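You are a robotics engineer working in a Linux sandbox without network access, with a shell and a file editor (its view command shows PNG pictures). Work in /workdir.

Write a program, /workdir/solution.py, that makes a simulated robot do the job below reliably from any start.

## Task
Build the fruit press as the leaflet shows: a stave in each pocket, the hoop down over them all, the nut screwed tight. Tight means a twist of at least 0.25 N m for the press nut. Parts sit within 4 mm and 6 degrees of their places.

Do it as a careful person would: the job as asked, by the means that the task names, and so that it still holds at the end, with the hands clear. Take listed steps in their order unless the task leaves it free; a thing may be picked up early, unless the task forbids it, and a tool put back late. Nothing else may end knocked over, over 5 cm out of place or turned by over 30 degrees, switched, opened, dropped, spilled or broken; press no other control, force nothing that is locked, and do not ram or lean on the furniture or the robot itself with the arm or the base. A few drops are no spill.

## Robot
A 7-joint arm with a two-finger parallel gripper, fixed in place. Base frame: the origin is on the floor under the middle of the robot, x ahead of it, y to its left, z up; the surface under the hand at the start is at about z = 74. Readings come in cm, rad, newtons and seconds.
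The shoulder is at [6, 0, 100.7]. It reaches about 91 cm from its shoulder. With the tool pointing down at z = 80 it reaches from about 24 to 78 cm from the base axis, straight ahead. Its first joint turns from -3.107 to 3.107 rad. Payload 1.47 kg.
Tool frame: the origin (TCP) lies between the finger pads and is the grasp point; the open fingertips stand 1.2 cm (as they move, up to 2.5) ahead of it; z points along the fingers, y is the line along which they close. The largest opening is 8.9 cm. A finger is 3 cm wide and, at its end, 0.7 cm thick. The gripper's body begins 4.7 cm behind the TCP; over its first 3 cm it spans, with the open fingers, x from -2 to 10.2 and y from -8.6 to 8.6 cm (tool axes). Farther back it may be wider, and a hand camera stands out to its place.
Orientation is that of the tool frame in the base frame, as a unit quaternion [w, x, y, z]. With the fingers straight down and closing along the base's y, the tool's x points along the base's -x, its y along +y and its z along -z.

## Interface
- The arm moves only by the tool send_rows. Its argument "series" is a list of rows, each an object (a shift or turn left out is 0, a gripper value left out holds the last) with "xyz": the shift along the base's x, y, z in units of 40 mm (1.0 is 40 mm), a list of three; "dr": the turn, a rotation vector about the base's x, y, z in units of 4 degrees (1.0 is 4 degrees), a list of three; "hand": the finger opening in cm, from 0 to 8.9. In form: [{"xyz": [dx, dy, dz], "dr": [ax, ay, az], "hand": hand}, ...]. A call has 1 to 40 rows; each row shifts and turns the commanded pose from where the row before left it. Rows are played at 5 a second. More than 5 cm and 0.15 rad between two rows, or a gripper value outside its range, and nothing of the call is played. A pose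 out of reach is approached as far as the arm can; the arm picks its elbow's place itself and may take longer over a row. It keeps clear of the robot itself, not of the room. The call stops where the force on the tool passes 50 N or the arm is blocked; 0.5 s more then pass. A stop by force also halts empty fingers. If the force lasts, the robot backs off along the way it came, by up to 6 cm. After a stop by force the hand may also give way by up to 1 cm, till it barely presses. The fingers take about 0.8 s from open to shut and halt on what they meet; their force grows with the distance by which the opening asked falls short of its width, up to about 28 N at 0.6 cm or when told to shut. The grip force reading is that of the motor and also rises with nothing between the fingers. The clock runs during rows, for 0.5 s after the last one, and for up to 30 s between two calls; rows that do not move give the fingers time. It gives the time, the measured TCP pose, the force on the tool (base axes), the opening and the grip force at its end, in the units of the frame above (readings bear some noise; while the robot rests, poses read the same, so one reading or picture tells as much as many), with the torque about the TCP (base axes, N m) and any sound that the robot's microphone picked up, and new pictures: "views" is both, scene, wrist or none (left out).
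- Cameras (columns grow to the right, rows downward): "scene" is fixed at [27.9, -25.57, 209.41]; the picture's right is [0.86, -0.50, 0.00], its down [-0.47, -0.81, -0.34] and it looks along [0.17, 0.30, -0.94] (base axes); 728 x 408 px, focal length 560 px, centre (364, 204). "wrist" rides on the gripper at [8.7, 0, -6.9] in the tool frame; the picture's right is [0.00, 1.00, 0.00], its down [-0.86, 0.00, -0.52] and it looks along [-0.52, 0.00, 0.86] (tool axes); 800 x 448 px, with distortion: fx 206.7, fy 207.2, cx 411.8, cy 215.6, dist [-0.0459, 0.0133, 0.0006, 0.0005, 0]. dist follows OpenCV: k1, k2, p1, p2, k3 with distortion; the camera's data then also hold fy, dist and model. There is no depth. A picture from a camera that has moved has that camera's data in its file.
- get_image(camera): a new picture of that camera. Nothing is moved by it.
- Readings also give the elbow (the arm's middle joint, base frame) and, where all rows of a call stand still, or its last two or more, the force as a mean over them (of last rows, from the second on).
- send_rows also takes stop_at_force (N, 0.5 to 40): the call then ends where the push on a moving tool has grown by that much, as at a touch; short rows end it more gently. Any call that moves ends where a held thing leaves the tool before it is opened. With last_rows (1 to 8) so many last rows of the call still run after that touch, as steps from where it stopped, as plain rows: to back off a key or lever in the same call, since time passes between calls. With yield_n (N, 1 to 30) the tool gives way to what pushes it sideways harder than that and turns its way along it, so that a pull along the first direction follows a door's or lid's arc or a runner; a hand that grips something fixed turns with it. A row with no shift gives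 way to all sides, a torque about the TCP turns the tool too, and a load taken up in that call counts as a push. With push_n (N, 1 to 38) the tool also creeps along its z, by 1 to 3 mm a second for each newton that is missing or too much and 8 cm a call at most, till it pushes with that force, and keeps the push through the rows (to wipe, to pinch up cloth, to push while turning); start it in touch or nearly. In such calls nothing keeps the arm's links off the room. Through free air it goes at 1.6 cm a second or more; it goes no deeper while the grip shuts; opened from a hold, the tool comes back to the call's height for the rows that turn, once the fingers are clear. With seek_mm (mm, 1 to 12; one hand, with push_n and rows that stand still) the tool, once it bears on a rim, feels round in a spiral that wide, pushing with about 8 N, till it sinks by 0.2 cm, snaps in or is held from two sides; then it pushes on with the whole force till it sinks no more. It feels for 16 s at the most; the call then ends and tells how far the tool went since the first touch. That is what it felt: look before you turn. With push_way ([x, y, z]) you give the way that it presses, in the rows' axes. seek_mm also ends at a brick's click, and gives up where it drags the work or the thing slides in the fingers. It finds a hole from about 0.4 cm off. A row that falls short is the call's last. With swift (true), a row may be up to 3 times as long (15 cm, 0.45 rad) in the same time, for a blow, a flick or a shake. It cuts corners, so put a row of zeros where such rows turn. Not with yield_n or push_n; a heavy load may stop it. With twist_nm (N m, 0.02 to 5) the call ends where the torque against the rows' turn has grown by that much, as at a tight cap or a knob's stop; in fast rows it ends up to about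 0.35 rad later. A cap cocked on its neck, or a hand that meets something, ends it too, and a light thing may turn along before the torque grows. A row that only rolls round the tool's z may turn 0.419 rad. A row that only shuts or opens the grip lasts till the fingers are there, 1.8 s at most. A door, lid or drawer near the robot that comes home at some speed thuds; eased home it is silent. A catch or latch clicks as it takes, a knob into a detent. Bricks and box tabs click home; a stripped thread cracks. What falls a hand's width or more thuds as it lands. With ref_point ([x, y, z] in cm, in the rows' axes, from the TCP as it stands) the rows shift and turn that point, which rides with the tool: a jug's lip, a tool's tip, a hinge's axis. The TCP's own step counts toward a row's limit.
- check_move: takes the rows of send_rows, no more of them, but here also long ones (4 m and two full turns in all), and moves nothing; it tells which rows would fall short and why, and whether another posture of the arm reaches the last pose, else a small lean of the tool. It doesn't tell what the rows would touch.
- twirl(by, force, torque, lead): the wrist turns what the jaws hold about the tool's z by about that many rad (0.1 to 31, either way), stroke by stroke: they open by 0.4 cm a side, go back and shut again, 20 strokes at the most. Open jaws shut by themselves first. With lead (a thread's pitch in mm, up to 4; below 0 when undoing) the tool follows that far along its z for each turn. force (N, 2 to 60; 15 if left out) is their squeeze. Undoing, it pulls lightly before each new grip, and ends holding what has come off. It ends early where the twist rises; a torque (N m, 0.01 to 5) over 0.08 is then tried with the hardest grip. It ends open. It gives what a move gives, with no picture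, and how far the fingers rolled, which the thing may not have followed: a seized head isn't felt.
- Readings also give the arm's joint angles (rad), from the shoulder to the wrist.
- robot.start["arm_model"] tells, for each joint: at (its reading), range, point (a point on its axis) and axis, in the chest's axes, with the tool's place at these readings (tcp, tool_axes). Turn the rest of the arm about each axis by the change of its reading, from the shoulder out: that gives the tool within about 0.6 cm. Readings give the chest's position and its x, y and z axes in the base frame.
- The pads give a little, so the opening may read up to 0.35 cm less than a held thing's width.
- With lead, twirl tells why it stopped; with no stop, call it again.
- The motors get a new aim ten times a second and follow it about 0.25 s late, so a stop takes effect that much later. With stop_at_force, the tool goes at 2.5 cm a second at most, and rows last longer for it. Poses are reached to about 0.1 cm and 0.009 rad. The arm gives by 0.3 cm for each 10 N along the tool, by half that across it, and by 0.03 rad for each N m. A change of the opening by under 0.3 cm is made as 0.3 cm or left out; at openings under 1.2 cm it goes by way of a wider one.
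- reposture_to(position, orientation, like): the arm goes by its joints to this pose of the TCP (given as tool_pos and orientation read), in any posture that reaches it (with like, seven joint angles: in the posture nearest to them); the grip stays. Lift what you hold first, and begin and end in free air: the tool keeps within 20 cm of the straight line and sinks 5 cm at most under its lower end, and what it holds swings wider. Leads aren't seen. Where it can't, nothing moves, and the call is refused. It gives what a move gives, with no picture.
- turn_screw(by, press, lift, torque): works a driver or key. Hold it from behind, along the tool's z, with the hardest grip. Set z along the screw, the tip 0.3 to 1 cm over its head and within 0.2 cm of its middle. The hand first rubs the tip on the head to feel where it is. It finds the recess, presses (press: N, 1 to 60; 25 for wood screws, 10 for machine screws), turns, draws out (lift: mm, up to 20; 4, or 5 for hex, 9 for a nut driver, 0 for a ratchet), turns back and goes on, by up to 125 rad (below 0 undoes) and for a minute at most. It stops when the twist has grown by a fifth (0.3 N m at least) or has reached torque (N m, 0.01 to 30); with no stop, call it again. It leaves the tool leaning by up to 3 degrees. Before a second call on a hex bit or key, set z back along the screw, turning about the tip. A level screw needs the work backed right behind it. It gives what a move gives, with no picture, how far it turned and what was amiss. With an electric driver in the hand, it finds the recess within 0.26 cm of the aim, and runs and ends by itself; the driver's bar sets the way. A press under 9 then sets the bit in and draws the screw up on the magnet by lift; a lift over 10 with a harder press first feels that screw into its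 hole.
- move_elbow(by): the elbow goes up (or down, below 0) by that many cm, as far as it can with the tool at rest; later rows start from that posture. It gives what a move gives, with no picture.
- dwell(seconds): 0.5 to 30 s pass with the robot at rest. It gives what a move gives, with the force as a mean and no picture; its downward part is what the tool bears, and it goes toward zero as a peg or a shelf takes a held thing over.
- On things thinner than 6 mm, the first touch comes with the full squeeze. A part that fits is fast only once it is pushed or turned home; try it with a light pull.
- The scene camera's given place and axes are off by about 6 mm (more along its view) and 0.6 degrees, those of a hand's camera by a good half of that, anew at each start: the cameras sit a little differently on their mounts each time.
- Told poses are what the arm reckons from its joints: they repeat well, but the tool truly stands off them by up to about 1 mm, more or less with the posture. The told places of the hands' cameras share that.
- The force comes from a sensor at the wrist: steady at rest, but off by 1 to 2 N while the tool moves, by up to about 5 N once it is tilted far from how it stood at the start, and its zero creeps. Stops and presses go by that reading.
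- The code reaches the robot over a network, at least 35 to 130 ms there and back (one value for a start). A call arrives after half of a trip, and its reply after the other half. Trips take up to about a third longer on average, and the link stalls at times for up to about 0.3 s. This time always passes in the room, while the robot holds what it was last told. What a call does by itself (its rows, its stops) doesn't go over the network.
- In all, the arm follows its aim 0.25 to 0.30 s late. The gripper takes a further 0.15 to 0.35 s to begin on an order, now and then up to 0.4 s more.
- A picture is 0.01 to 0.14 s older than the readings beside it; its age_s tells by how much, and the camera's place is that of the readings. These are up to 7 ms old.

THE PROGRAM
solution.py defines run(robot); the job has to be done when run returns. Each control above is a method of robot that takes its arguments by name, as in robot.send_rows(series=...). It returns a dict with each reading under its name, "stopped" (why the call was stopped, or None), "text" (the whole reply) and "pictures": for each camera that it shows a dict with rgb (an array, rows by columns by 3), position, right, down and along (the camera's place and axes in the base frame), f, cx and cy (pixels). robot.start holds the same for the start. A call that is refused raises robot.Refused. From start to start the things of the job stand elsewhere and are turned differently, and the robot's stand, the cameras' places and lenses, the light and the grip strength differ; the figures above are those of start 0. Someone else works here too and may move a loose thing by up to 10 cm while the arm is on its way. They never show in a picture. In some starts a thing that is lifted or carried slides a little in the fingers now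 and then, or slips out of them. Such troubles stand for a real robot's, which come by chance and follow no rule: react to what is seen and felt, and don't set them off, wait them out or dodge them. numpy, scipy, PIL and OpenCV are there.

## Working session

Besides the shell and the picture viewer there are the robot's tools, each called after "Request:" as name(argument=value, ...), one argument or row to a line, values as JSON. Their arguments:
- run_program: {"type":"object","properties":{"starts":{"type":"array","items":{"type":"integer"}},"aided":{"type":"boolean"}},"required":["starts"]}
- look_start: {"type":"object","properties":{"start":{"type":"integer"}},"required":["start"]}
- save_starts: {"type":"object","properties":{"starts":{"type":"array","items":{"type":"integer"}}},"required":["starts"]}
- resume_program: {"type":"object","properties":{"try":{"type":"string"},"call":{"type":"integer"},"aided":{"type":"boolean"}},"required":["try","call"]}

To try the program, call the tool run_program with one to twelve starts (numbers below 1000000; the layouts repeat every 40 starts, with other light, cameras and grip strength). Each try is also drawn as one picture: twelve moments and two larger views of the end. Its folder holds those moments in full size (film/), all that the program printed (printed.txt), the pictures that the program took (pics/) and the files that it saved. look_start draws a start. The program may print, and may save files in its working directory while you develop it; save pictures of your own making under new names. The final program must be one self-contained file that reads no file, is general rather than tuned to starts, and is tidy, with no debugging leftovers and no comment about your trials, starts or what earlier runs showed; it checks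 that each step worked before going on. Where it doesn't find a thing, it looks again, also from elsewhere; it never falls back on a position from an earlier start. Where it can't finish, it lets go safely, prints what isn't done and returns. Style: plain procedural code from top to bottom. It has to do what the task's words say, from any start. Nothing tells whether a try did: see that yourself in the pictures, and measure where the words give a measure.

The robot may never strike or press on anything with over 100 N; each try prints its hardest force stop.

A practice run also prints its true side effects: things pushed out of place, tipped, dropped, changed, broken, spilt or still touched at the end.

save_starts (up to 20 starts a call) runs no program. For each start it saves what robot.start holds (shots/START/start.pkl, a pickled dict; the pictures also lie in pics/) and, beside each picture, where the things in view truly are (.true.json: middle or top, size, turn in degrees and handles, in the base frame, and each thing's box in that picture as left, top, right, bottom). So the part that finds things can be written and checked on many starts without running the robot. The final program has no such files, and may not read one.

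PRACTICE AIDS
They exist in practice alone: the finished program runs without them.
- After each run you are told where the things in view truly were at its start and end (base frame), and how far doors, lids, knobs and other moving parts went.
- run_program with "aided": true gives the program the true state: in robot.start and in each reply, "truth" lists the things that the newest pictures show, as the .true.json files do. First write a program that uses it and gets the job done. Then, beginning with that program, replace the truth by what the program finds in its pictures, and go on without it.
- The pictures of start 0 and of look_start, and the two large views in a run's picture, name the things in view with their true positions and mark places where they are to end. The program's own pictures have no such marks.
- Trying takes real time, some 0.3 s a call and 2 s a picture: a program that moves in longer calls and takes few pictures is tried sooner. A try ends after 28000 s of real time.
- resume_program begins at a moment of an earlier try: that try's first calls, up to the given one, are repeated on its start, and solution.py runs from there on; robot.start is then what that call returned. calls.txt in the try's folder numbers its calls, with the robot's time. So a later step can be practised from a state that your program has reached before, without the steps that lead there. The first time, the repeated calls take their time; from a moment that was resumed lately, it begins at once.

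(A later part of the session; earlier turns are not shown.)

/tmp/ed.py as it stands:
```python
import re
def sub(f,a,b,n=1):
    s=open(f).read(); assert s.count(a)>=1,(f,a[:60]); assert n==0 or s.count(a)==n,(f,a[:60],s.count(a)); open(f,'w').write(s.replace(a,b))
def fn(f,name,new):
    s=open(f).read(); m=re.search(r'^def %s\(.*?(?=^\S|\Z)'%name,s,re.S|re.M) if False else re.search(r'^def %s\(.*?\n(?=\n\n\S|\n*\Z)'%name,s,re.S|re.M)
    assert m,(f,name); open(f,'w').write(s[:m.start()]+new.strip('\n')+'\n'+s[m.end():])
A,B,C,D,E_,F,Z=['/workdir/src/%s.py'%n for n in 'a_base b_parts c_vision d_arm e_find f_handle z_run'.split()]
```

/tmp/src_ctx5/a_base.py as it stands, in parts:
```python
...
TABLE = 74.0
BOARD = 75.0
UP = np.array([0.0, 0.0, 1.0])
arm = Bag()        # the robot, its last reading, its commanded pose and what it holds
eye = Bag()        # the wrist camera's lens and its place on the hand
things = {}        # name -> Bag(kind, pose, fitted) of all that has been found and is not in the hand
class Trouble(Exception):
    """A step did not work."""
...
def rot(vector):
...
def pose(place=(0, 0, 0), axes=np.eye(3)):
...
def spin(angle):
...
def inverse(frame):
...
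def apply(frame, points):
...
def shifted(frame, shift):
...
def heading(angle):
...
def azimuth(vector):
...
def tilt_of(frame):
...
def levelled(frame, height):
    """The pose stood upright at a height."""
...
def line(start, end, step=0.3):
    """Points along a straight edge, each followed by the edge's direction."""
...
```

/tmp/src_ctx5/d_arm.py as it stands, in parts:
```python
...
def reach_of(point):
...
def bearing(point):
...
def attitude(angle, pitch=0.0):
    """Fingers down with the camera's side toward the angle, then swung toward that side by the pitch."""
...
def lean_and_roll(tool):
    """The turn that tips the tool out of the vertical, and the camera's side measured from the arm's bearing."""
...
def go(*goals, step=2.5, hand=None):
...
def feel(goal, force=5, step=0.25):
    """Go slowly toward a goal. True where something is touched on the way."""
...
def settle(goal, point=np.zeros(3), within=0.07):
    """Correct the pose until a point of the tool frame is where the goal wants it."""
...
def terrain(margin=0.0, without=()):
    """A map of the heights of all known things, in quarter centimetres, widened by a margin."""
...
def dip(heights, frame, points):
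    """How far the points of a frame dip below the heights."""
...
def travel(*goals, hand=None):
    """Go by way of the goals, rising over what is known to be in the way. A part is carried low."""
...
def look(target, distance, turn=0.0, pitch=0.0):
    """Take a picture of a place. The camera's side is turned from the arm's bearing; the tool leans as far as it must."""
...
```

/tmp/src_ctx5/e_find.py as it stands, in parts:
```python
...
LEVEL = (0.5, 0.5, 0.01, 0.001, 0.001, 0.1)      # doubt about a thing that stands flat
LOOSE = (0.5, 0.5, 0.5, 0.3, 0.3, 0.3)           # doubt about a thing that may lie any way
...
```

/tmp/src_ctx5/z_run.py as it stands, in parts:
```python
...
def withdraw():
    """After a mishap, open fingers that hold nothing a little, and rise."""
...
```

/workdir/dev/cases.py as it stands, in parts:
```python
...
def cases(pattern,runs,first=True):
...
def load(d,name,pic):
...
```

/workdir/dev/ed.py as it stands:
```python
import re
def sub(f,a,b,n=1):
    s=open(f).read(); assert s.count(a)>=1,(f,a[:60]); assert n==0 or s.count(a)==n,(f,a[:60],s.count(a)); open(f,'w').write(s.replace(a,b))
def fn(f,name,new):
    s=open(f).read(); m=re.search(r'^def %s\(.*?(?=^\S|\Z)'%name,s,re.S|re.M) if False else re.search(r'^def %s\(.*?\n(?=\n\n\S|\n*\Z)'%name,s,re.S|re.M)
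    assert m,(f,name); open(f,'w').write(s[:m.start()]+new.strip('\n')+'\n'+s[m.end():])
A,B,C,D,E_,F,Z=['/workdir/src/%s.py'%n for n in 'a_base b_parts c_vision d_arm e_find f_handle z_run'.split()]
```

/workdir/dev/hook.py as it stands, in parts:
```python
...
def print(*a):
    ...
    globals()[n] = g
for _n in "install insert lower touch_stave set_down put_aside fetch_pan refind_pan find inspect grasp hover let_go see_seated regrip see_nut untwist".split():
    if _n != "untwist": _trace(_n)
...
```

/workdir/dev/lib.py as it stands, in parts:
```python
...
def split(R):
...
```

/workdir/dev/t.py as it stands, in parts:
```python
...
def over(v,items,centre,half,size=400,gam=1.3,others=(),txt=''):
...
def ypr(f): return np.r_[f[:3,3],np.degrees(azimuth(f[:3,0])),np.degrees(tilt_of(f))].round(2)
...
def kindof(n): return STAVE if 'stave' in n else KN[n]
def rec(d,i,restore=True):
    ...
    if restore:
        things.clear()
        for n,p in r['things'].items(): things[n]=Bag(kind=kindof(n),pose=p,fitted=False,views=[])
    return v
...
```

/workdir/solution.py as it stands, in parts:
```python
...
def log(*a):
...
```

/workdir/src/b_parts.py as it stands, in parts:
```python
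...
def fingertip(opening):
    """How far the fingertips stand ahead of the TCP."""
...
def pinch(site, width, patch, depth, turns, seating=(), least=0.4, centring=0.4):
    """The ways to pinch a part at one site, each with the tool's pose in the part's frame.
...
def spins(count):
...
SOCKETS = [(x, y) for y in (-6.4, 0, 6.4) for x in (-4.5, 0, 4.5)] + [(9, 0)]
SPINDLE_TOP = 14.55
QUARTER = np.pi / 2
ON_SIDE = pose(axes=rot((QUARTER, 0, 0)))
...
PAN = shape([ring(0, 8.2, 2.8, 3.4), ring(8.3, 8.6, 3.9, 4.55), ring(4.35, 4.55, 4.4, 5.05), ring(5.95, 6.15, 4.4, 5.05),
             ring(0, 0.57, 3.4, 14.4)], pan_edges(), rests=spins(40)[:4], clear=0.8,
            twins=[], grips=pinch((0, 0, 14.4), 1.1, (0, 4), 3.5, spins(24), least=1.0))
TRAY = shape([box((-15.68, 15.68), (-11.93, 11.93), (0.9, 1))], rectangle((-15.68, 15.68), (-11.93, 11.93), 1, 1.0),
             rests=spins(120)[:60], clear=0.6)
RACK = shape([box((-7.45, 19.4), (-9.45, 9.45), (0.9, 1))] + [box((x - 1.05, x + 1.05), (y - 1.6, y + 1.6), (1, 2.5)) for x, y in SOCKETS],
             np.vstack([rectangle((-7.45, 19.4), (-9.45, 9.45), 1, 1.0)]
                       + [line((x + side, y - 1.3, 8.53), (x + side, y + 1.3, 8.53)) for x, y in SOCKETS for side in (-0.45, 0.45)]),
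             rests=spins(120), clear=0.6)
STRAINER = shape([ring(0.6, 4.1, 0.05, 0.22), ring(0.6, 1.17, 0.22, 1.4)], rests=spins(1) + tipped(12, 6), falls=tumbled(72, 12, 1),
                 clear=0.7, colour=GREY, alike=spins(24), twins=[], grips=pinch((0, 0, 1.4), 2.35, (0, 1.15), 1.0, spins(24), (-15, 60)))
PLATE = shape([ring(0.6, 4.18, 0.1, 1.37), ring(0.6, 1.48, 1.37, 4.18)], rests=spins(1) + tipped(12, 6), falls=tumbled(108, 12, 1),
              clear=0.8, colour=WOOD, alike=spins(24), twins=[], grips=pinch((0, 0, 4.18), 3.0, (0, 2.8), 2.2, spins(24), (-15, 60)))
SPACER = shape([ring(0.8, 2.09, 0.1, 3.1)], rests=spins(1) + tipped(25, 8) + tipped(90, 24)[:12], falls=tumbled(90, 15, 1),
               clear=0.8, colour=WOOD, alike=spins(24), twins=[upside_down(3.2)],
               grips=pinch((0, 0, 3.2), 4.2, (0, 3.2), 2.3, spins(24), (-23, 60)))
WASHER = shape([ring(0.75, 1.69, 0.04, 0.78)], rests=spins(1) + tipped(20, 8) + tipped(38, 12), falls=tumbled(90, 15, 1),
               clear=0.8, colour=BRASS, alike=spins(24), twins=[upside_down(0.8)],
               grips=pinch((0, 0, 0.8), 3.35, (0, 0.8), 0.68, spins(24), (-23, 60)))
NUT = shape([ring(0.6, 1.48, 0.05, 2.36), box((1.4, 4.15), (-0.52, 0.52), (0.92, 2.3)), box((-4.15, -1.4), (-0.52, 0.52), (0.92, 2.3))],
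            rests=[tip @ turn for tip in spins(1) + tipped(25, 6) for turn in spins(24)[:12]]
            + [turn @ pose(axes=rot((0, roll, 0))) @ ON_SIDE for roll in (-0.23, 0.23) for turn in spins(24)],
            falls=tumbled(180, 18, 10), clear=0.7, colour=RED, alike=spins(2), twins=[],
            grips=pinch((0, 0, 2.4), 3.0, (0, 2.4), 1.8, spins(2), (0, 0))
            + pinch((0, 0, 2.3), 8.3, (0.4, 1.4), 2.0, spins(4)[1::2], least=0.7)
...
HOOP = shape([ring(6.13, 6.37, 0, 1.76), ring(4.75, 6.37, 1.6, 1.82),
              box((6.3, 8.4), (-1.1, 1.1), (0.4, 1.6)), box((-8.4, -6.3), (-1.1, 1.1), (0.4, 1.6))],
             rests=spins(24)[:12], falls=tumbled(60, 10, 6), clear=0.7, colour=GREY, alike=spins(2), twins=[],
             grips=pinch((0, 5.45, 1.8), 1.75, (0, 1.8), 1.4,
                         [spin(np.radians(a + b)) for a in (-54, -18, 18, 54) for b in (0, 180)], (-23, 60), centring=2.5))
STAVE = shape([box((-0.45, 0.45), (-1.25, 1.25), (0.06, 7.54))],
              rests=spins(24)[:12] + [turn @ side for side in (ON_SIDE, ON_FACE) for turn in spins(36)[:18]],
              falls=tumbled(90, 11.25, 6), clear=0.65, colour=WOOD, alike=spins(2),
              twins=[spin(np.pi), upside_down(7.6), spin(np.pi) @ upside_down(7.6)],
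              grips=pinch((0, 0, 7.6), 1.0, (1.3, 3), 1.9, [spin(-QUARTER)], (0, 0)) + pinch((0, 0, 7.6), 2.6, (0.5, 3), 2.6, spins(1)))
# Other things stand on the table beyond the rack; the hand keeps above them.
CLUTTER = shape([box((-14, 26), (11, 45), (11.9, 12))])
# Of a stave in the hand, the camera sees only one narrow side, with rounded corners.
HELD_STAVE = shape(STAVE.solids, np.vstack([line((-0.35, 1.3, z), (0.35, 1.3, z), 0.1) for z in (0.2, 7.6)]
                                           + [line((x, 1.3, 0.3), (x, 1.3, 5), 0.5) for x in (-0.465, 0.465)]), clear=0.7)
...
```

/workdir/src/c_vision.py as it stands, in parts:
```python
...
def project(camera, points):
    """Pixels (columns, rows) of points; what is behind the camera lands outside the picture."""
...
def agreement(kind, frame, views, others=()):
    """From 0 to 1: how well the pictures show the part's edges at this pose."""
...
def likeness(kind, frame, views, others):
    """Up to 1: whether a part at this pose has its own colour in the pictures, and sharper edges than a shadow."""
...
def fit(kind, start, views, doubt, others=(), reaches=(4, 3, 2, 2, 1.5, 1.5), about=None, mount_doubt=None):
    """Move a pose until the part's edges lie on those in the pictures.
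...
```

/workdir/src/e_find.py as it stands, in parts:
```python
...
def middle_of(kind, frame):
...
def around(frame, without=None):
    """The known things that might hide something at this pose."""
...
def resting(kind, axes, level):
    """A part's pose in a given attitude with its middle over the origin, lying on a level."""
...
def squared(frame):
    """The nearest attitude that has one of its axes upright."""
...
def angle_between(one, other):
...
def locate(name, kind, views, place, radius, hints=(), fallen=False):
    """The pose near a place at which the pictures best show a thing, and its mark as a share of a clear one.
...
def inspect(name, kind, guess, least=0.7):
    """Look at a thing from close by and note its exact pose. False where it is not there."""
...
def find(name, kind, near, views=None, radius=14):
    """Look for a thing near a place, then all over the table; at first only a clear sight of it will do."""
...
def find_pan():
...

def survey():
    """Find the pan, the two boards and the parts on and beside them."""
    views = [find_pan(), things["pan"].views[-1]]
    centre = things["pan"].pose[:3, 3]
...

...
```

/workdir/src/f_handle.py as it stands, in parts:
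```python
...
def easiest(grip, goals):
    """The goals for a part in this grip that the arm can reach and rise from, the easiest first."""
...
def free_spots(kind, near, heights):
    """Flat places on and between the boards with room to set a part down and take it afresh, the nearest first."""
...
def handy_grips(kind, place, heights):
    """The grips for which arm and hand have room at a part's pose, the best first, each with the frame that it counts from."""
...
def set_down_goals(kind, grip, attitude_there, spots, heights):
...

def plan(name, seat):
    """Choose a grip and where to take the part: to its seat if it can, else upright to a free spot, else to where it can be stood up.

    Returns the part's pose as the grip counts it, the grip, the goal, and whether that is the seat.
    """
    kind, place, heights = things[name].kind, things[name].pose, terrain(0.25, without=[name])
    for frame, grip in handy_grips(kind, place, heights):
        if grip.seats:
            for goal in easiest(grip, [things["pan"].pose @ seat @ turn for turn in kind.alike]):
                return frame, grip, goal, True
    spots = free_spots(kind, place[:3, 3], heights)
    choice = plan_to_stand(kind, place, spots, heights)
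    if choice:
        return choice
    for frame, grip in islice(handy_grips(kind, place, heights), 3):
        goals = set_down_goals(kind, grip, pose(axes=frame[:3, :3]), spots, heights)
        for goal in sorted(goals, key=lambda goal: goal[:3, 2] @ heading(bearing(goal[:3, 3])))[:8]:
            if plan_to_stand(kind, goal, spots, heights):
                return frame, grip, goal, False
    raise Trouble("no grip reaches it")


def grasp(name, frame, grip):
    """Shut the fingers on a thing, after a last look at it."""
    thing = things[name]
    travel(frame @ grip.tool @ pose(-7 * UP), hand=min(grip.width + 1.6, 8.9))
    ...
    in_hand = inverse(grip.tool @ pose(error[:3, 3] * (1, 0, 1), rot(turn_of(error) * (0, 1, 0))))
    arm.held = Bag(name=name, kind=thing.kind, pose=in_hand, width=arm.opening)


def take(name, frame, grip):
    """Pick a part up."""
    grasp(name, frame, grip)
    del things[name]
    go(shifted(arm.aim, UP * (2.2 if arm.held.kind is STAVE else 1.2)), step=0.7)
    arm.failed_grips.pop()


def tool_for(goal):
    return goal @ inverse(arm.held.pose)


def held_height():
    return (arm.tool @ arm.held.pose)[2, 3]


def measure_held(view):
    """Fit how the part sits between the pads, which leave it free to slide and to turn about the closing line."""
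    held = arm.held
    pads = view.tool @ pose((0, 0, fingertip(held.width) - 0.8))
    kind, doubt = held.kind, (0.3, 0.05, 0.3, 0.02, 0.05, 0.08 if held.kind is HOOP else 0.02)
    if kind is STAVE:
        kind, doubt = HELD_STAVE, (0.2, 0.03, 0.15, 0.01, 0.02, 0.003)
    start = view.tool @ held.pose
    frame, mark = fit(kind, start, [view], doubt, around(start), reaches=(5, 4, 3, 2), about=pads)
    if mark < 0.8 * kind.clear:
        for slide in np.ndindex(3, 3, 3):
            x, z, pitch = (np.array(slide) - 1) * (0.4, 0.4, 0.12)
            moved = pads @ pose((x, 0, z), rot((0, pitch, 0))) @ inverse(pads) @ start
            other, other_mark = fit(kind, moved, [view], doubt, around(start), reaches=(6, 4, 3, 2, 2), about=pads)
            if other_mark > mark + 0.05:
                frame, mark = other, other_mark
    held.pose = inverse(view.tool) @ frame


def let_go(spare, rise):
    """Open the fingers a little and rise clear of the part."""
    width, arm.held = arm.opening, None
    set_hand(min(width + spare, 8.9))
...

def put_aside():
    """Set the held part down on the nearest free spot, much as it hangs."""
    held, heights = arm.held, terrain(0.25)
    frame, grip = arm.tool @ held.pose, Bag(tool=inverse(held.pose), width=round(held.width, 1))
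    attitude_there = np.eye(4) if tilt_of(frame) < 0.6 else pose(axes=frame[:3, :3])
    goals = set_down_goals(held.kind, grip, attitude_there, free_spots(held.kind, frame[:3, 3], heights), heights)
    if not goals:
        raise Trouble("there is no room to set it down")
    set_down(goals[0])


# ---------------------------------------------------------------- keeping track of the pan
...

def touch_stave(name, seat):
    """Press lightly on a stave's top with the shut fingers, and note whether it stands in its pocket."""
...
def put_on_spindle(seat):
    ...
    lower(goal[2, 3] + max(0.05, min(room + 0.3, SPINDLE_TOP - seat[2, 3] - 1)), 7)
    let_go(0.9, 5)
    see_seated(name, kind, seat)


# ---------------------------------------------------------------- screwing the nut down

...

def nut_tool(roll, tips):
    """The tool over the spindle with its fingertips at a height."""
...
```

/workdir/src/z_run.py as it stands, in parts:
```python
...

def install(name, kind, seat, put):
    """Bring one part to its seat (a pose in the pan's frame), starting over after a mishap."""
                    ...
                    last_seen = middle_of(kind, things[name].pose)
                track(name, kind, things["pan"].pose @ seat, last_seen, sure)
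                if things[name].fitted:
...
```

View /tmp/m.png

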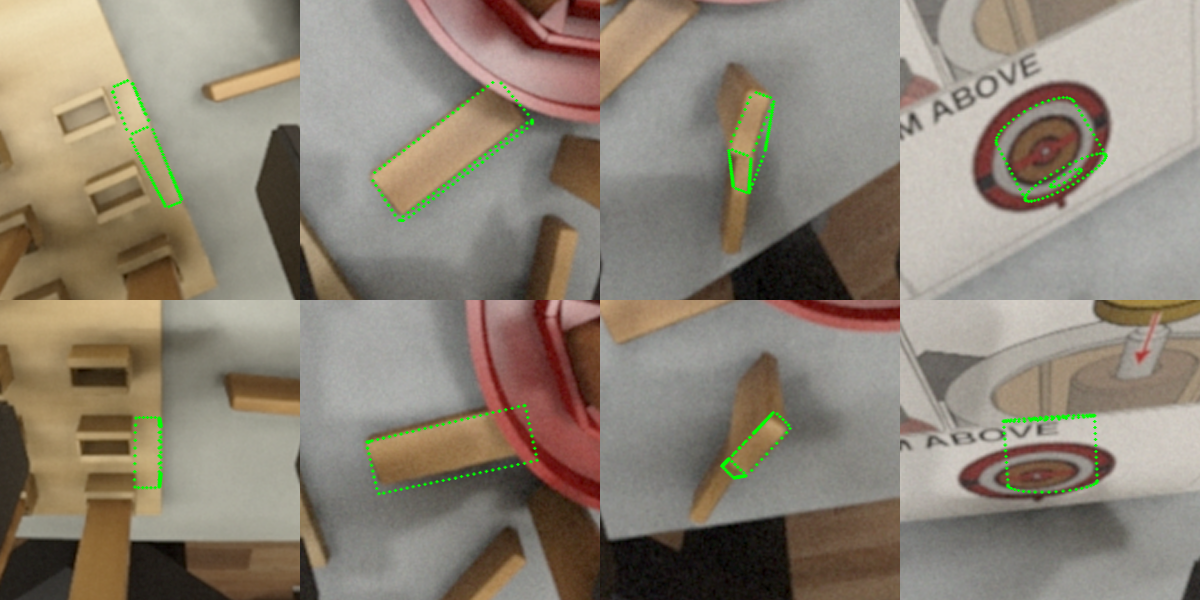

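```bash
cd /workdir; cat > /tmp/e1.py <<'E'
exec(open('/workdir/dev/ed.py').read())
fn(E_,'refine','''
def refine(name, kind, guess, views, ground):
    """Fit a pose to pictures and judge it. A part cannot sink into the ground, and is likelier to lie flat on it than not."""
    others = around(guess, name)
    if kind in (PAN, TRAY, RACK):
        return fit(kind, guess, views, LEVEL, others)
    free, mark = fit(kind, guess, views, LOOSE, others)
    frame, middle, sunk = free, middle_of(kind, free), dip(ground, free, kind.skin)
    if sunk > 0:
        frame, mark = fit(kind, shifted(free, UP * sunk), views, PROPPED, others, reaches=(3, 2, 1.5, 1.5))
    for level in (TABLE, BOARD):
        flat = shifted(resting(kind, squared(free), level), middle * (1, 1, 0))
        if angle_between(flat, free) < 0.5 and abs(middle_of(kind, flat)[2] - middle[2]) < 0.8:
            flat, flat_mark = fit(kind, flat, views, LEVEL, others, reaches=(4, 3, 2, 1.5, 1.5))
            if flat_mark > 0.93 * mark and abs(dip(ground, flat, kind.skin)) < 0.3:
                frame, mark = flat, flat_mark
    return frame, mark * likeness(kind, frame, views, others)
''')
E
python3 /tmp/e1.py
cat > /tmp/c.py <<'E'
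exec(open('/workdir/dev/cases.py').read())
ims=[]
for d,name,pic in cases('no grip|missed',sorted(glob.glob('/workdir/runs/021_*')))[int(sys.argv[1])::2]:
    for back in range(3):
        try:
            v=rec(d,pic-back)
            if v.opening>8: break
        except Exception as e: pass
    pic-=back
    t=time.time(); V,s=load(d,name,pic); th=things[name]; mid=middle_of(th.kind,th.pose)
    c=[t_ for t_ in V[1].truth if name.split()[0] in t_['name'] and 'board' not in t_['name']]
    b=min(c,key=lambda t_:np.linalg.norm(mid-t_['centre'])) if c else None
    seat=pose((0,0,3.4)) if th.kind is not STAVE else pose((5.2,0,3.4))
    try: r=plan(name,seat); res='w %.1f pitch %d goal %s %s'%(r[1].width,np.degrees(r[1].pitch),ypr(r[2]),r[3])
    except Trouble as e: res=str(e)
    print(d[-7:],name,pic,'share %.2f'%s,ypr(th.pose),'r %.1f'%np.hypot(*(mid-things['pan'].pose[:3,3])[:2]),b and (round(float(np.linalg.norm(mid-b['centre'])),2),b['tilt']),res,'%.0fs'%(time.time()-t),flush=True)
    ims.append(over(V[1],[(th.kind,th.pose)],mid,8,220,others=around(th.pose,name),txt=f'{d[-7:]} {name}'))
ims+=[ims[0]*0]*(-len(ims)%6)
cv2.imwrite(f'/tmp/c{sys.argv[1]}.png',np.vstack([np.hstack(ims[i:i+6]) for i in range(0,len(ims),6)]))
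E
export OMP_NUM_THREADS=1; (python3 /tmp/c.py 0 > /tmp/c0.txt 2>&1 & python3 /tmp/c.py 1 > /tmp/c1.txt 2>&1; wait); cat /tmp/c0.txt /tmp/c1.txt | sed -E 's/ +/ /g; s/\[ /[/g'; python3 -c "
import cv2,numpy as np; cv2.imwrite('/tmp/m.png',np.vstack([cv2.imread('/tmp/c0.png'),cv2.imread('/tmp/c1.png')]))"
```

```text
start12 stave 1 37 share 0.51 [35.89 31.63 75.57 135.86 92.43] r 18.6 (10.57, 0) w 1.0 pitch 67 goal [51.81 31.36 73.99 -60. 0. ] False 9s
start12 stave 9 103 share 0.85 [30.95 40.09 76.48 51.6 1.56] r 27.9 (1.49, 0) w 1.0 pitch 0 goal [53.96 17.56 77.4 -14.59 0. ] True 9s
Traceback (most recent call last):
 File "/tmp/c.py", line 10, in <module>
 t=time.time(); V,s=load(d,name,pic); th=things[name]; mid=middle_of(th.kind,th.pose)
 ~~~~^^^^^^^^^^^^
 File "<string>", line 17, in load
KeyError: 'stave 7'
start12 stave 5 83 share 0.37 [39.64 34.84 75.05 136.45 55.69] r 18.7 (10.18, 90) w 1.0 pitch 52 goal [30.74 46.32 74.99 -30. 0. ] False 9s
Traceback (most recent call last):
 File "/tmp/c.py", line 10, in <module>
 t=time.time(); V,s=load(d,name,pic); th=things[name]; mid=middle_of(th.kind,th.pose)
 ~~~~^^^^^^^^^^^^
 File "<string>", line 17, in load
KeyError: 'stave 8'[ WARN:0@0.007] global loadsave.cpp:275 findDecoder imread_('/tmp/c0.png'): can't open/read file: check file path/integrity
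[ WARN:0@0.007] global loadsave.cpp:275 findDecoder imread_('/tmp/c1.png'): can't open/read file: check file path/integrity
Traceback (most recent call last):
  File "<string>", line 2, in <module>
    import cv2,numpy as np; cv2.imwrite('/tmp/m.png',np.vstack([cv2.imread('/tmp/c0.png'),cv2.imread('/tmp/c1.png')]))
                            ~~~~~~~~~~~^^^^^^^^^^^^^^^^^^^^^^^^^^^^^^^^^^^^^^^^^^^^^^^^^^^^^^^^^^^^^^^^^^^^^^^^^^^^^^^
cv2.error: OpenCV(4.12.0) :-1: error: (-5:Bad argument) in function 'imwrite'
> Overload resolution failed:
>  - img data type = object is not supported
>  - Expected Ptr<cv::UMat> for argument 'img'
```

View /tmp/m.png

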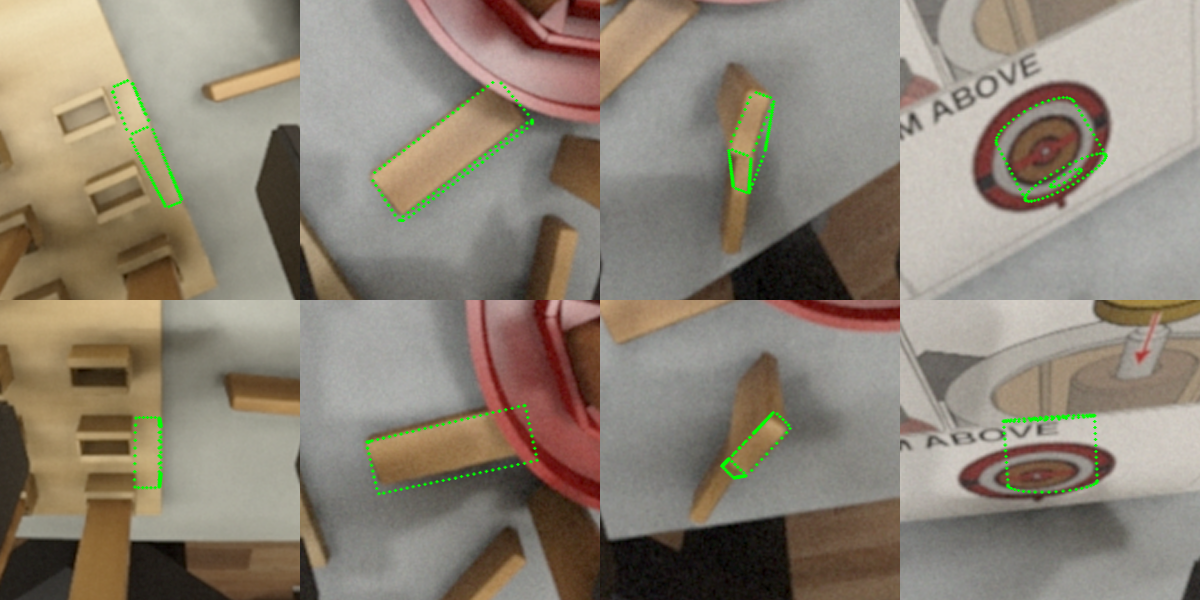

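```bash
cd /workdir; cat > dev/replay.py <<'E'
# replay.py part runs...: replays the search and the plan after each slip
exec(open('/workdir/dev/t.py').read())
import re
part=int(sys.argv[1]); todo=[]
for d in sys.argv[2:]:
    L=open(d+'/log.txt').read().split('\n'); pic=None; cur=None; pos=None
    for l in L:
        if ' pic ' in l: pic=int(l.split()[-1])
        m=re.search(r'send_rows.*?\[(-?[\d.]+), (-?[\d.]+), [\d.]+\] F',l)
        if m: pos=np.array([float(m.group(1)),float(m.group(2)),BOARD])
        m=re.search(r'PRINT ([a-z]+(?: \d)?): it slipped',l)
        if m: cur=[d,m.group(1),pos]
        if cur and len(cur)==3 and f'LOCATE {cur[1]} 14' in l: cur.append(pic)
        elif cur and len(cur)==4 and f'LOCATE {cur[1]} 4' in l: todo.append(cur+[pic]); cur=None
ims=[]
for d,name,pos,p1,p2 in todo[part::2]:
    V=[rec(d,p1-1),rec(d,p1)]; kind=kindof(name); arm.failed_grips=[]; t=time.time()
    for n,t_ in things.items(): t_.fitted = n not in('pan',name) and np.hypot(*(t_.pose-things['pan'].pose)[:2,3])<5.5 and tilt_of(t_.pose)<0.01
    fr,s1=locate(name,kind,V,pos,14,fallen=True); mid=middle_of(kind,fr); s2=0
    W=[rec(d,p2-1,False),rec(d,p2,False)]
    if np.linalg.norm(project(W[1].tool@eye.mount,mid)-(eye.cx,eye.cy))<60: V=W; fr,s2=locate(name,kind,V,mid,4,[fr],True); mid=middle_of(kind,fr)
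    things[name]=Bag(kind=kind,pose=fr,fitted=False,views=V)
    c=[t_ for t_ in V[1].truth if name.split()[0] in t_['name'] and 'board' not in t_['name']]
    b=min(c,key=lambda t_:np.linalg.norm(mid-t_['centre'])) if c else None
    seat=pose((0,0,3.4 if kind in(STRAINER,PLATE) else 10)) if kind is not STAVE else spin(bearing(mid)+1.57-azimuth(things['pan'].pose[:3,0]))@pose((5.2,0,3.4))
    try: r=plan(name,seat); res='w %.1f p %d %s'%(r[1].width,np.degrees(r[1].pitch),'seat' if r[3] else 'tilt %d'%np.degrees(tilt_of(r[2])))
    except Trouble as e: res='NO GRIP'
    print(d[-7:],name,p1,p2,'%.2f %.2f'%(s1,s2),ypr(fr)[2:].round(1),'r %.1f reach %.0f'%(np.hypot(*(mid-things['pan'].pose[:3,3])[:2]),reach_of(mid)),b and (round(float(np.linalg.norm(mid-b['centre'])),2),b['tilt']),res,'%.0fs'%(time.time()-t),flush=True)
    ims.append(over(V[1],[(kind,fr)],mid,8,190,others=around(fr,name),txt=f'{d[-7:]} {name}'))
ims+=[ims[0]*0]*(-len(ims)%7)
cv2.imwrite(f'/tmp/c{part}.png',np.vstack([np.hstack(ims[i:i+7]) for i in range(0,len(ims),7)]))
E
cat > dev/replay.sh <<'E'
#!/bin/bash
cd /workdir; export OMP_NUM_THREADS=1; rm -f /tmp/c?.png
(python3 dev/replay.py 0 "$@" > /tmp/c0.txt 2>&1 & python3 dev/replay.py 1 "$@" > /tmp/c1.txt 2>&1; wait); cat /tmp/c0.txt /tmp/c1.txt | sed -E 's/ +/ /g; s/\[ /[/g'
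python3 -c "
import cv2,numpy as np; cv2.imwrite('/tmp/m.png',np.vstack([cv2.imread('/tmp/c0.png'),cv2.imread('/tmp/c1.png')]))"
E
chmod +x dev/replay.sh; dev/replay.sh runs/021_*
```

```text
start12 stave 2 27 29 1.11 1.03 [74. -15.1 1. ] r 10.6 reach 56 (0.04, 0) w 1.0 p 0 seat 3s
start12 stave 0 64 66 1.14 1.17 [75.3 91.8 90. ] r 14.0 reach 44 (0.04, 90) w 1.0 p -75 tilt 90 4s
start12 stave 8 128 130 1.34 1.29 [74.5 4.1 90. ] r 12.9 reach 44 (0.07, 90) NO GRIP 4s
start12 hoop 174 176 1.05 1.18 [76.9 -1.6 13.9] r 14.9 reach 59 (0.07, 14) w 1.8 p 14 seat 59s
start12 nut 205 207 1.02 1.00 [75.7 173.5 94.6] r 20.7 reach 48 None NO GRIP 16s
start24 plate 30 32 1.06 1.03 [75. -0.1 0. ] r 34.1 reach 66 (0.06, 0) w 3.0 p 0 seat 2s
start24 stave 4 66 68 1.23 0.99 [74. -7.7 0. ] r 12.0 reach 51 (0.08, 4) w 1.0 p 0 seat 12s
start24 stave 9 86 88 1.28 1.25 [74.5 -40.6 90. ] r 13.8 reach 53 (0.1, 90) w 2.6 p -67 tilt 0 4s
start27 strainer 28 30 0.97 1.02 [74.8 0.6 11.2] r 17.6 reach 65 (0.13, 11) w 2.4 p 0 seat 10s
start36 strainer 17 19 0.89 0.99 [74. -0.2 0. ] r 11.7 reach 63 (0.04, 0) w 2.4 p 0 seat 13s
_start4 stave 1 42 44 1.05 1.16 [74.5 91.2 90. ] r 11.7 reach 40 (0.06, 90) w 2.6 p -75 tilt 89 5s
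_start4 stave 5 84 86 1.05 0.00 [75.3 95.3 90. ] r 17.4 reach 32 (0.04, 90) w 1.0 p -90 tilt 90 4s
_start4 stave 8 137 139 1.22 1.08 [75.3 141.4 90. ] r 9.5 reach 46 (0.11, 90) NO GRIP 4s
_start4 hoop 203 205 0.66 1.11 [76.6 167.3 10.8] r 16.6 reach 59 (0.11, 13) w 1.8 p 7 seat 63s
_start4 spacer 225 227 0.84 1.00 [74. 60.3 0. ] r 11.6 reach 40 (0.19, 180) w 4.2 p 0 seat 14s
start12 stave 1 36 38 1.07 0.00 [75.3 40. 90. ] r 11.6 reach 40 (0.08, 90) w 1.0 p -67 tilt 0 4s
start12 stave 5 79 81 1.21 0.54 [75.2 -45.3 71. ] r 18.4 reach 50 (10.08, 90) w 1.0 p -29 tilt 0 12s
start12 stave 7 149 151 1.29 1.26 [74.5 56.5 90. ] r 12.9 reach 44 (0.05, 90) NO GRIP 4s
start12 spacer 186 188 1.05 1.10 [74. 0.9 0. ] r 19.2 reach 48 (0.06, 0) w 4.2 p 0 seat 2s
start24 strainer 17 19 1.08 1.09 [75. 0.2 0. ] r 19.0 reach 54 (0.06, 0) w 2.4 p 0 seat 1s
start24 stave 0 43 45 1.22 1.23 [74.5 46.6 90. ] r 16.8 reach 30 (0.02, 90) w 2.6 p -90 tilt 89 4s
start24 stave 5 77 79 1.10 1.04 [75. 152.8 0. ] r 17.5 reach 51 (0.13, 0) w 1.0 p 0 seat 3s
start24 hoop 106 108 1.30 1.33 [75. 146.5 0. ] r 35.0 reach 74 (0.08, 0) w 1.8 p 14 seat 3s
start32 strainer 17 19 0.99 1.02 [74.9 0.1 12.8] r 19.9 reach 53 (0.1, 12) w 2.4 p 0 seat 10s
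_start4 stave 2 27 29 1.15 1.20 [74.5 -19.3 90. ] r 14.2 reach 41 (0.15, 90) w 2.6 p -82 tilt 89 5s
_start4 stave 0 63 65 1.08 0.00 [75.3 96.8 90. ] r 17.4 reach 32 (0.04, 90) w 1.0 p -90 tilt 90 4s
_start4 stave 9 105 107 1.16 1.23 [74.5 21.1 90. ] r 12.7 reach 36 (0.06, 90) w 2.6 p -37 tilt 0 4s
_start4 stave 7 158 160 1.15 1.11 [74.5 -7.2 90. ] r 17.9 reach 56 (0.01, 90) w 2.6 p 90 tilt 89 4s
_start4 spacer 218 220 1.03 1.04 [75. 0. 0.] r 18.6 reach 45 (0.06, 0) w 4.2 p 0 seat 2s
```

View /tmp/m.png

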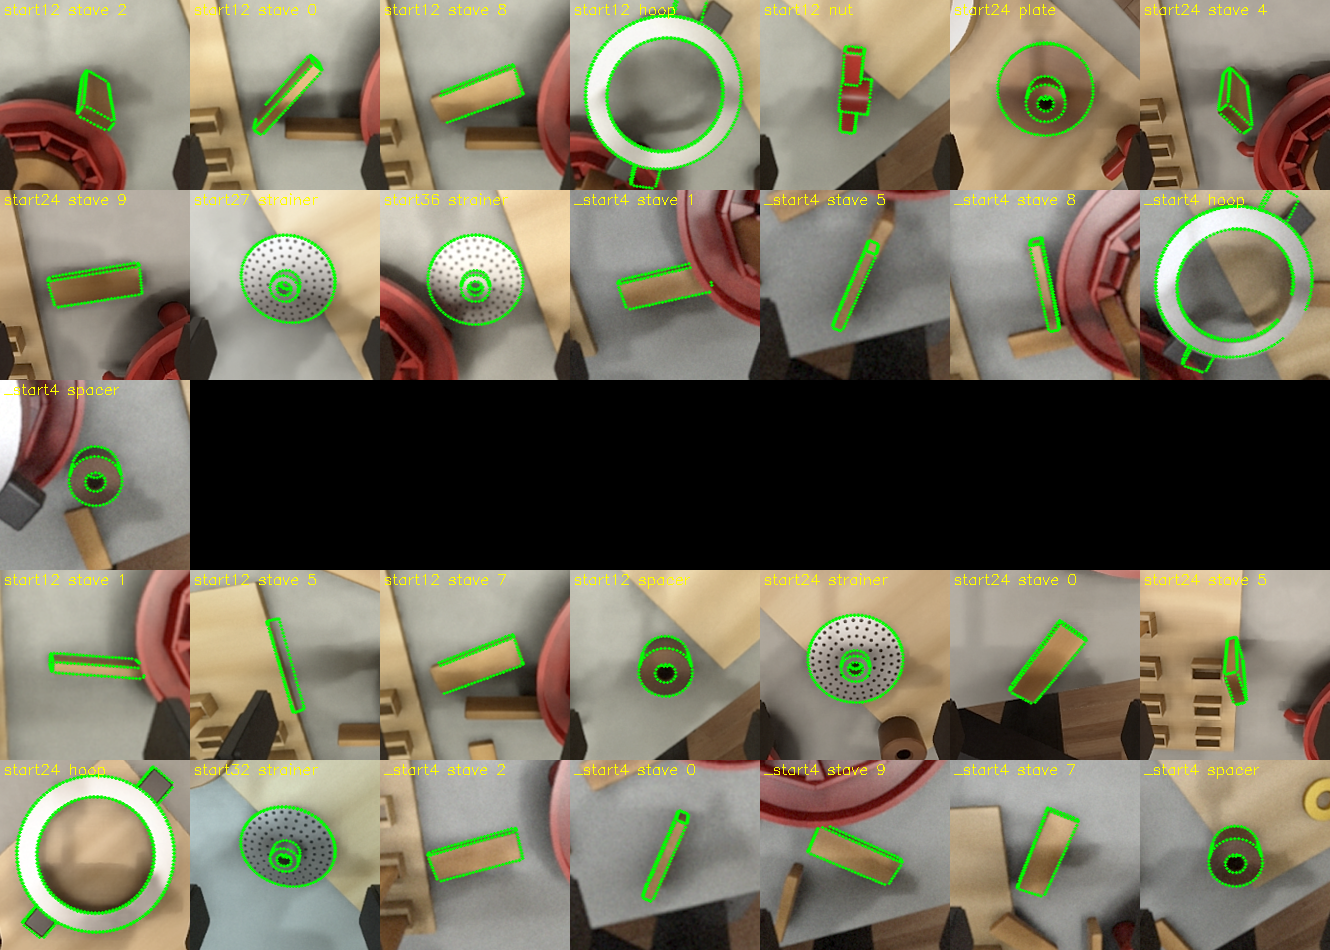

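```bash
cd /workdir; cat > /tmp/a.py <<'E'
import glob,re,collections,numpy as np
R=collections.defaultdict(list)
for d in glob.glob('/workdir/runs/01[79]_*')+glob.glob('/workdir/runs/021_*'):
    cur=None;best=[]
    for l in open(d+'/log.txt'):
        if 'STEP' in l or 'send_rows' in l:
            if best: R[best[0][0]].append(max(b[1] for b in best)); best=[]
        if 'STEP' in l: cur=l.split('STEP')[1].split()[0]
        m=re.search(r'fit (\w+) 1 .* (-?[\d.]+)$',l)
        if m and cur=='hover' and m.group(1)!='PAN': best.append((m.group(1),float(m.group(2))))
for k,v in R.items(): print(k,len(v),np.sort(v)[:6],np.median(v))
E
python3 /tmp/a.py
```

```text
STRAINER 10 [0.18 0.56 0.6  0.62 0.65 0.66] 0.655
PLATE 8 [0.54 0.57 0.62 0.64 0.65 0.75] 0.645
HELD_STAVE 74 [0.24 0.59 0.64 0.65 0.66 0.67] 0.74
HOOP 7 [0.7  0.8  0.81 0.83 0.86 0.87] 0.83
SPACER 6 [0.28 0.4  0.42 0.42 0.48 0.55] 0.42
WASHER 6 [0.45 0.49 0.5  0.51 0.52 0.65] 0.505
NUT 5 [0.62 0.62 0.64 0.65 0.66] 0.64
```

```bash
cd /workdir; cat > /tmp/e1.py <<'E'
exec(open('/workdir/dev/ed.py').read())
sub(B,'''grips=pinch((0, 0, 7.6), 1.0, (1.3, 3), 1.9, [spin(-QUARTER)], (0, 0)) + pinch((0, 0, 7.6), 2.6, (0.5, 3), 2.6, spins(1)))''',
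'''
              grips=pinch((0, 0, 7.6), 1.0, (1.3, 3), 1.9, [spin(-QUARTER)], (0, 0))
              + pinch((0, 0, 7.6), 2.6, (0.5, 3), 2.6, spins(1))
              + pinch((0, 0, 1.3), 7.6, (0.5, 2.6), 2.2, [pose((0, 0, 3.8)) @ ON_SIDE]))'''.lstrip('\n').lstrip())
fn(F,'plan','''
def plan(name, seat):
    """Choose a grip and where to take the part: to its seat if it can, else upright to a free spot, else to where it can be stood up.

    Returns the part's pose as the grip counts it, the grip, the goal, and whether that is the seat.
    """
    kind, place, heights = things[name].kind, things[name].pose, terrain(0.25, without=[name])
    for frame, grip in handy_grips(kind, place, heights):
        if grip.seats:
            for goal in easiest(grip, [things["pan"].pose @ seat @ turn for turn in kind.alike]):
                return frame, grip, goal, True
    spots = free_spots(kind, place[:3, 3], heights)
    choice = plan_to_stand(kind, place, spots, heights)
    if choice:
        return choice
    for frame, grip in islice(handy_grips(kind, place, heights), 5):
        goals = set_down_goals(kind, grip, squared(frame), spots, heights)
        for goal in sorted(goals, key=lambda goal: goal[:3, 2] @ heading(bearing(goal[:3, 3])))[:8]:
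            choice = choice or (frame, grip, goal, False)
            if plan_to_stand(kind, goal, spots, heights):
                return frame, grip, goal, False
    if not choice:
        raise Trouble("no grip reaches it")
    return choice
''')
fn(F,'take','''
def take(name, frame, grip):
    """Pick a part up. One that lies under the pan's rim is first drawn out."""
    grasp(name, frame, grip)
    part = things.pop(name)
    points = apply(part.pose, part.kind.skin) - things["pan"].pose[:3, 3]
    distances = np.hypot(*points.T[:2])
    under = (distances < PAN_RADIUS) & (points[:, 2] < PAN_UNDERSIDE)
    if under.any():
        go(shifted(arm.aim, UP * np.clip(PAN_UNDERSIDE - 0.2 - points[under, 2].max(), 0.1, 1.2)), step=0.7)
        feel(shifted(arm.aim, (PAN_RADIUS + 0.5 - distances.min()) * heading(azimuth(points[distances.argmin()]))), 6, 0.3)
    go(shifted(arm.aim, UP * (2.2 if part.kind is STAVE else 1.2)), step=0.7)
    arm.failed_grips.pop()
''')
sub(B,'SPINDLE_TOP = 14.55\n','SPINDLE_TOP, PAN_RADIUS, PAN_UNDERSIDE = 14.55, 9.0, 2.8\n')
fn(F,'measure_held','''
def measure_held(view):
    """Fit how the part sits between the pads, which leave it free to slide and to swing about the closing line."""
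    held = arm.held
    pads = view.tool @ pose((0, 0, fingertip(held.width) - 0.8))
    kind, doubt = held.kind, (0.3, 0.05, 0.3, 0.02, 0.05, 0.08 if held.kind is HOOP else 0.02)
    if kind is STAVE:
        kind, doubt = HELD_STAVE, (0.2, 0.03, 0.15, 0.01, 0.02, 0.003)
    start = view.tool @ held.pose
    frame, mark = fit(kind, start, [view], doubt, around(start), reaches=(5, 4, 3, 2), about=pads)
    for swing in sorted(np.arange(-12, 13) * 0.125, key=abs):
        if mark > 0.8 * kind.clear:
            break
        for x, z in np.ndindex(3, 3):
            moved = pads @ pose((0.4 * x - 0.4, 0, 0.4 * z - 0.4), rot((0, swing, 0))) @ inverse(pads) @ start
            other, other_mark = fit(kind, moved, [view], doubt, around(start), reaches=(6, 4, 3, 2, 2), about=pads)
            if other_mark > mark + 0.05 and (abs(swing) < 0.2 or other_mark > 0.7 * kind.clear):
                frame, mark = other, other_mark
    held.pose = inverse(view.tool) @ frame
    if angle_between(held.pose, held.first_pose) > 0.3:
        raise Trouble("it has swung round in the fingers")
''')
sub(F,'pose=in_hand, width=arm.opening)','pose=in_hand, first_pose=in_hand, width=arm.opening)')
E
python3 /tmp/e1.py; sed -n '/^STAVE/,/^# Other/p' src/b_parts.py
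cat > /tmp/a.py <<'E'
exec(open('/workdir/dev/t.py').read())
import re
_f=fit
for d in sorted(glob.glob('/workdir/runs/019_*')+glob.glob('/workdir/runs/021_*')):
    cur=None; done=set()
    for l in open(d+'/log.txt'):
        if ' pic ' in l: pic=int(l.split()[-1])
        if 'STEP' in l: cur=l.split('STEP')[1].split()[0]
        m=re.search(r'fit (\w+) 1 .* (-?[\d.]+)$',l)
        if m and cur=='hover' and m.group(1)!='PAN' and pic not in done:
            done.add(pic)
            if float(m.group(2))>0.56: continue
            v=rec(d,pic); arm.held=v.held; p0=arm.held.first_pose=v.held.pose; t=time.time(); r=''
            try: measure_held(v)
            except Trouble as e: r=str(e)
            k=HELD_STAVE if v.held.kind is STAVE else v.held.kind
            print(d[-11:],pic,v.held.name,m.group(2),'%.2f'%agreement(k,v.tool@arm.held.pose,[v],around(v.tool)),(arm.held.pose-p0)[:3,3].round(2),'%.0f deg'%np.degrees(angle_between(arm.held.pose,p0)),r,'%.1fs'%(time.time()-t))
E
python3 /tmp/a.py
```

```text
STAVE = shape([box((-0.45, 0.45), (-1.25, 1.25), (0.06, 7.54))],
              rests=spins(24)[:12] + [turn @ side for side in (ON_SIDE, ON_FACE) for turn in spins(36)[:18]],
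              falls=tumbled(90, 11.25, 6), clear=0.65, colour=WOOD, alike=spins(2),
              twins=[spin(np.pi), upside_down(7.6), spin(np.pi) @ upside_down(7.6)],
              grips=pinch((0, 0, 7.6), 1.0, (1.3, 3), 1.9, [spin(-QUARTER)], (0, 0))
              + pinch((0, 0, 7.6), 2.6, (0.5, 3), 2.6, spins(1))
              + pinch((0, 0, 1.3), 7.6, (0.5, 2.6), 2.2, [pose((0, 0, 3.8)) @ ON_SIDE]))
# Other things stand on the table beyond the rack; the hand keeps above them.
/019_start3 51 spacer 0.47 0.47 [ 0.11 -0.03 -0.14] 3 deg  2.4s
/019_start3 57 washer 0.5 0.50 [ 0.04  0.   -0.12] 1 deg  2.4s
019_start30 51 spacer 0.33 0.39 [ 0.06  0.02 -0.06] 3 deg  2.5s
019_start30 62 washer 0.48 0.48 [-0.06  0.02  0.05] 1 deg  2.5s
/019_start4 14 strainer 0.5 0.62 [ 0.13  0.18 -0.26] 1 deg  0.1s
/019_start4 24 stave 2 0.54 0.72 [-0.06  0.13 -0.29] 1 deg  0.1s
/019_start6 51 spacer 0.53 0.53 [ 0.02  0.02 -0.13] 0 deg  2.5s
/019_start6 57 washer 0.51 0.51 [ 0.04 -0.02  0.  ] 1 deg  2.5s
/019_start8 44 strainer 0.55 0.67 [-0.12 -0.02  0.56] 3 deg  0.1s
/019_start8 81 spacer 0.42 0.42 [ 0.11  0.01 -0.07] 3 deg  2.4s
/019_start8 87 washer 0.5 0.50 [-0.06 -0.02 -0.01] 0 deg  2.5s
021_start12 190 spacer 0.41 0.41 [ 0.16 -0.   -0.05] 3 deg  2.3s
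021_start12 196 washer 0.42 0.42 [-0.1   0.04  0.11] 1 deg  2.2s
021_start36 21 strainer 0.0 0.19 [ 0.28 -0.01 -0.31] 16 deg  1.9s
021_start36 22 strainer 0.56 0.56 [ 0.47  0.01 -0.56] 4 deg  2.0s
/021_start4 20 plate 0.53 0.53 [ 0.07  0.01 -0.02] 1 deg  2.2s
/021_start4 176 stave 6 0.49 0.58 [ 1.54  0.03 -0.01] 8 deg  0.2s
/021_start4 177 stave 6 0.24 0.50 [-3.01 -0.08 -0.27] 22 deg it has swung round in the fingers 1.6s
/021_start4 229 spacer 0.27 0.27 [ 0.26 -0.   -0.09] 3 deg  2.3s
```

```bash
cd /workdir; cat > /tmp/e1.py <<'E'
exec(open('/workdir/dev/ed.py').read())
fn(F,'set_down','''
def set_down(goal, doubt=0.7):
    """Stand the held part on a free spot, feeling for the last stretch."""
    name, kind = arm.held.name, arm.held.kind
    travel(tool_for(shifted(goal, UP * (doubt + 0.8))))
    go(tool_for(shifted(goal, UP * doubt)))
    feel(tool_for(shifted(goal, -0.4 * UP)), 3, 0.1)
    things[name] = Bag(kind=kind, pose=goal if tilt_of(goal) > 0.4 else levelled(goal, goal[2, 3]), fitted=False, views=[])
    let_go(1.6, 3)
''')
fn(F,'put_aside','''
def put_aside():
    """Set the held part down on the nearest free spot, upright if that is easy, else as it hangs."""
    held, heights = arm.held, terrain(0.25)
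    frame, grip = arm.tool @ held.pose, Bag(tool=inverse(held.pose), width=round(held.width, 1))
    spots = free_spots(held.kind, frame[:3, 3], heights)
    for attitude_there in [np.eye(4)] * int(tilt_of(frame) < 0.6) + [pose(axes=frame[:3, :3]), pose(axes=attitude(0)) @ held.pose]:
        for goal in set_down_goals(held.kind, grip, attitude_there, spots, heights - 1.5):
            return set_down(goal, 3.0)
    raise Trouble("there is no room to set it down")
''')
fn(F,'touch_stave','''
def touch(name, kind, seat):
    """Press lightly on a part's top with the fingertips, astride the spindle if it is on that, and note whether it sits in its place."""
    goal = things["pan"].pose @ seat
    opening, above = (0, 1.9) if kind is STAVE else (2.0, 3.4)
    upright = rot(-lean_and_roll(arm.aim)[0]) @ arm.aim[:3, :3]
    top = pose(goal[:3, 3] + UP * (2 * kind.middle[2] + fingertip(opening)), upright)
    go(shifted(top, above * UP), hand=opening)
    settle(shifted(top, above * UP), within=0.15)
    touched = feel(shifted(top, -0.5 * UP), 4, 0.25)
    if touched and arm.tool[2, 3] > top[2, 3] + 0.25:
        feel(shifted(top, -0.5 * UP), 12, 0.15)
    proud = arm.tool[2, 3] - top[2, 3]
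    go(shifted(top, (above + 0.6) * UP))
    if not touched:
        raise Trouble("it is not in its place")
    things[name] = Bag(kind=kind, pose=shifted(goal, UP * proud * (proud > 0.3)), fitted=proud <= 0.3, views=[])
    if proud > 0.3:
        raise Trouble("it stands proud")
''')
sub(F,'touch_stave(name, seat)','touch(name, STAVE, seat)')
sub(F,'''    let_go(0.9, 5)
    see_seated(name, kind, seat)''','''    let_go(0.9, 5)
    if kind in (SPACER, WASHER):
        touch(name, kind, seat)
    else:
        see_seated(name, kind, seat)''')
fn(Z,'track','''
def found_on_press(name, kind, seat):
    """Look, and if need be feel, whether a part that was lost over the pan has dropped into it."""
    centre = things["pan"].pose[:3, 3]
    if not pan_is_there(look(centre + 4 * UP, 30, pitch=0.3), 0.7):
        refind_pan()
    if not inspect(name, kind, things["pan"].pose @ seat, 0.85) and kind in (SPACER, WASHER) and pan_is_handy():
        with suppress(Trouble):
            travel(over_spindle(0, TABLE + SPINDLE_TOP + 3))
            touch(name, kind, seat)
    return name in things


def track(name, kind, seat, last_seen, sure):
    """Make sure where a part is, and whether it is in its place already."""
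    if name in things and not (sure and things[name].views):
        inspect(name, kind, things[name].pose)
    if name not in things and not (np.hypot(*(last_seen - things["pan"].pose[:3, 3])[:2]) < 10 and found_on_press(name, kind, seat)):
        find(name, kind, last_seen)
    offset = middle_of(kind, things[name].pose) - middle_of(kind, things["pan"].pose @ seat)
    if kind is not NUT and np.linalg.norm(offset) < 0.35 and abs(things[name].pose[2, 2]) > 0.995:
        things[name].fitted = True
''')
sub(Z,'track(name, kind, things["pan"].pose @ seat, last_seen, sure)','track(name, kind, seat, last_seen, sure)')
sub(F,'nut_tool','over_spindle',0)
sub(Z,'''def install(''','''def prepare():
    for _ in range(3):
        try:
            return survey()
        except Trouble as trouble:
            print(f"looking round: {trouble}")
            withdraw()
    raise Trouble("the parts were not all found, so nothing has been built")


def install(''')
sub(Z,'''        survey()
        install''','''        prepare()
        install''')
sub(E_,'''    views = [find_pan(),''','''    things.clear()
    views = [find_pan(),''')
E
python3 /tmp/e1.py; sed -i 's/touch_stave/touch/g' dev/hook.py dev/rep.py; sed -i 's/ regrip see_nut untwist/ regrip see_nut found_on_press untwist/' dev/hook.py
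cat > /tmp/a.py <<'E'
exec(open('/workdir/dev/t.py').read())
v=rec('/workdir/runs/021_start36',22); arm.held=v.held; arm.tool=v.tool
def set_down(g,d): print('goal',ypr(g),ypr(tool_for(g)))
put_aside()
E
python3 /tmp/a.py; dev/replay.sh runs/021_start4 runs/021_start12 | grep -E "stave [78]|nut"
```

```text
goal [ 60.5   42.31  74.   150.     0.  ] [ 60.19  42.6   76.51 134.84 164.29]
_start4 stave 7 158 160 1.15 1.11 [74.5 -7.2 90. ] r 17.9 reach 56 (0.01, 90) w 7.6 p -75 tilt 90 4s
start12 stave 8 128 130 1.34 1.29 [74.5 4.1 90. ] r 12.9 reach 44 (0.07, 90) NO GRIP 4s
start12 nut 205 207 1.02 1.00 [75.7 173.5 94.6] r 20.7 reach 48 None w 2.4 p -7 tilt 90 9s
_start4 stave 8 137 139 1.22 1.08 [75.3 141.4 90. ] r 9.5 reach 46 (0.11, 90) w 7.6 p 0 tilt 90 4s
start12 stave 7 149 151 1.29 1.26 [74.5 56.5 90. ] r 12.9 reach 44 (0.05, 90) NO GRIP 4s
```

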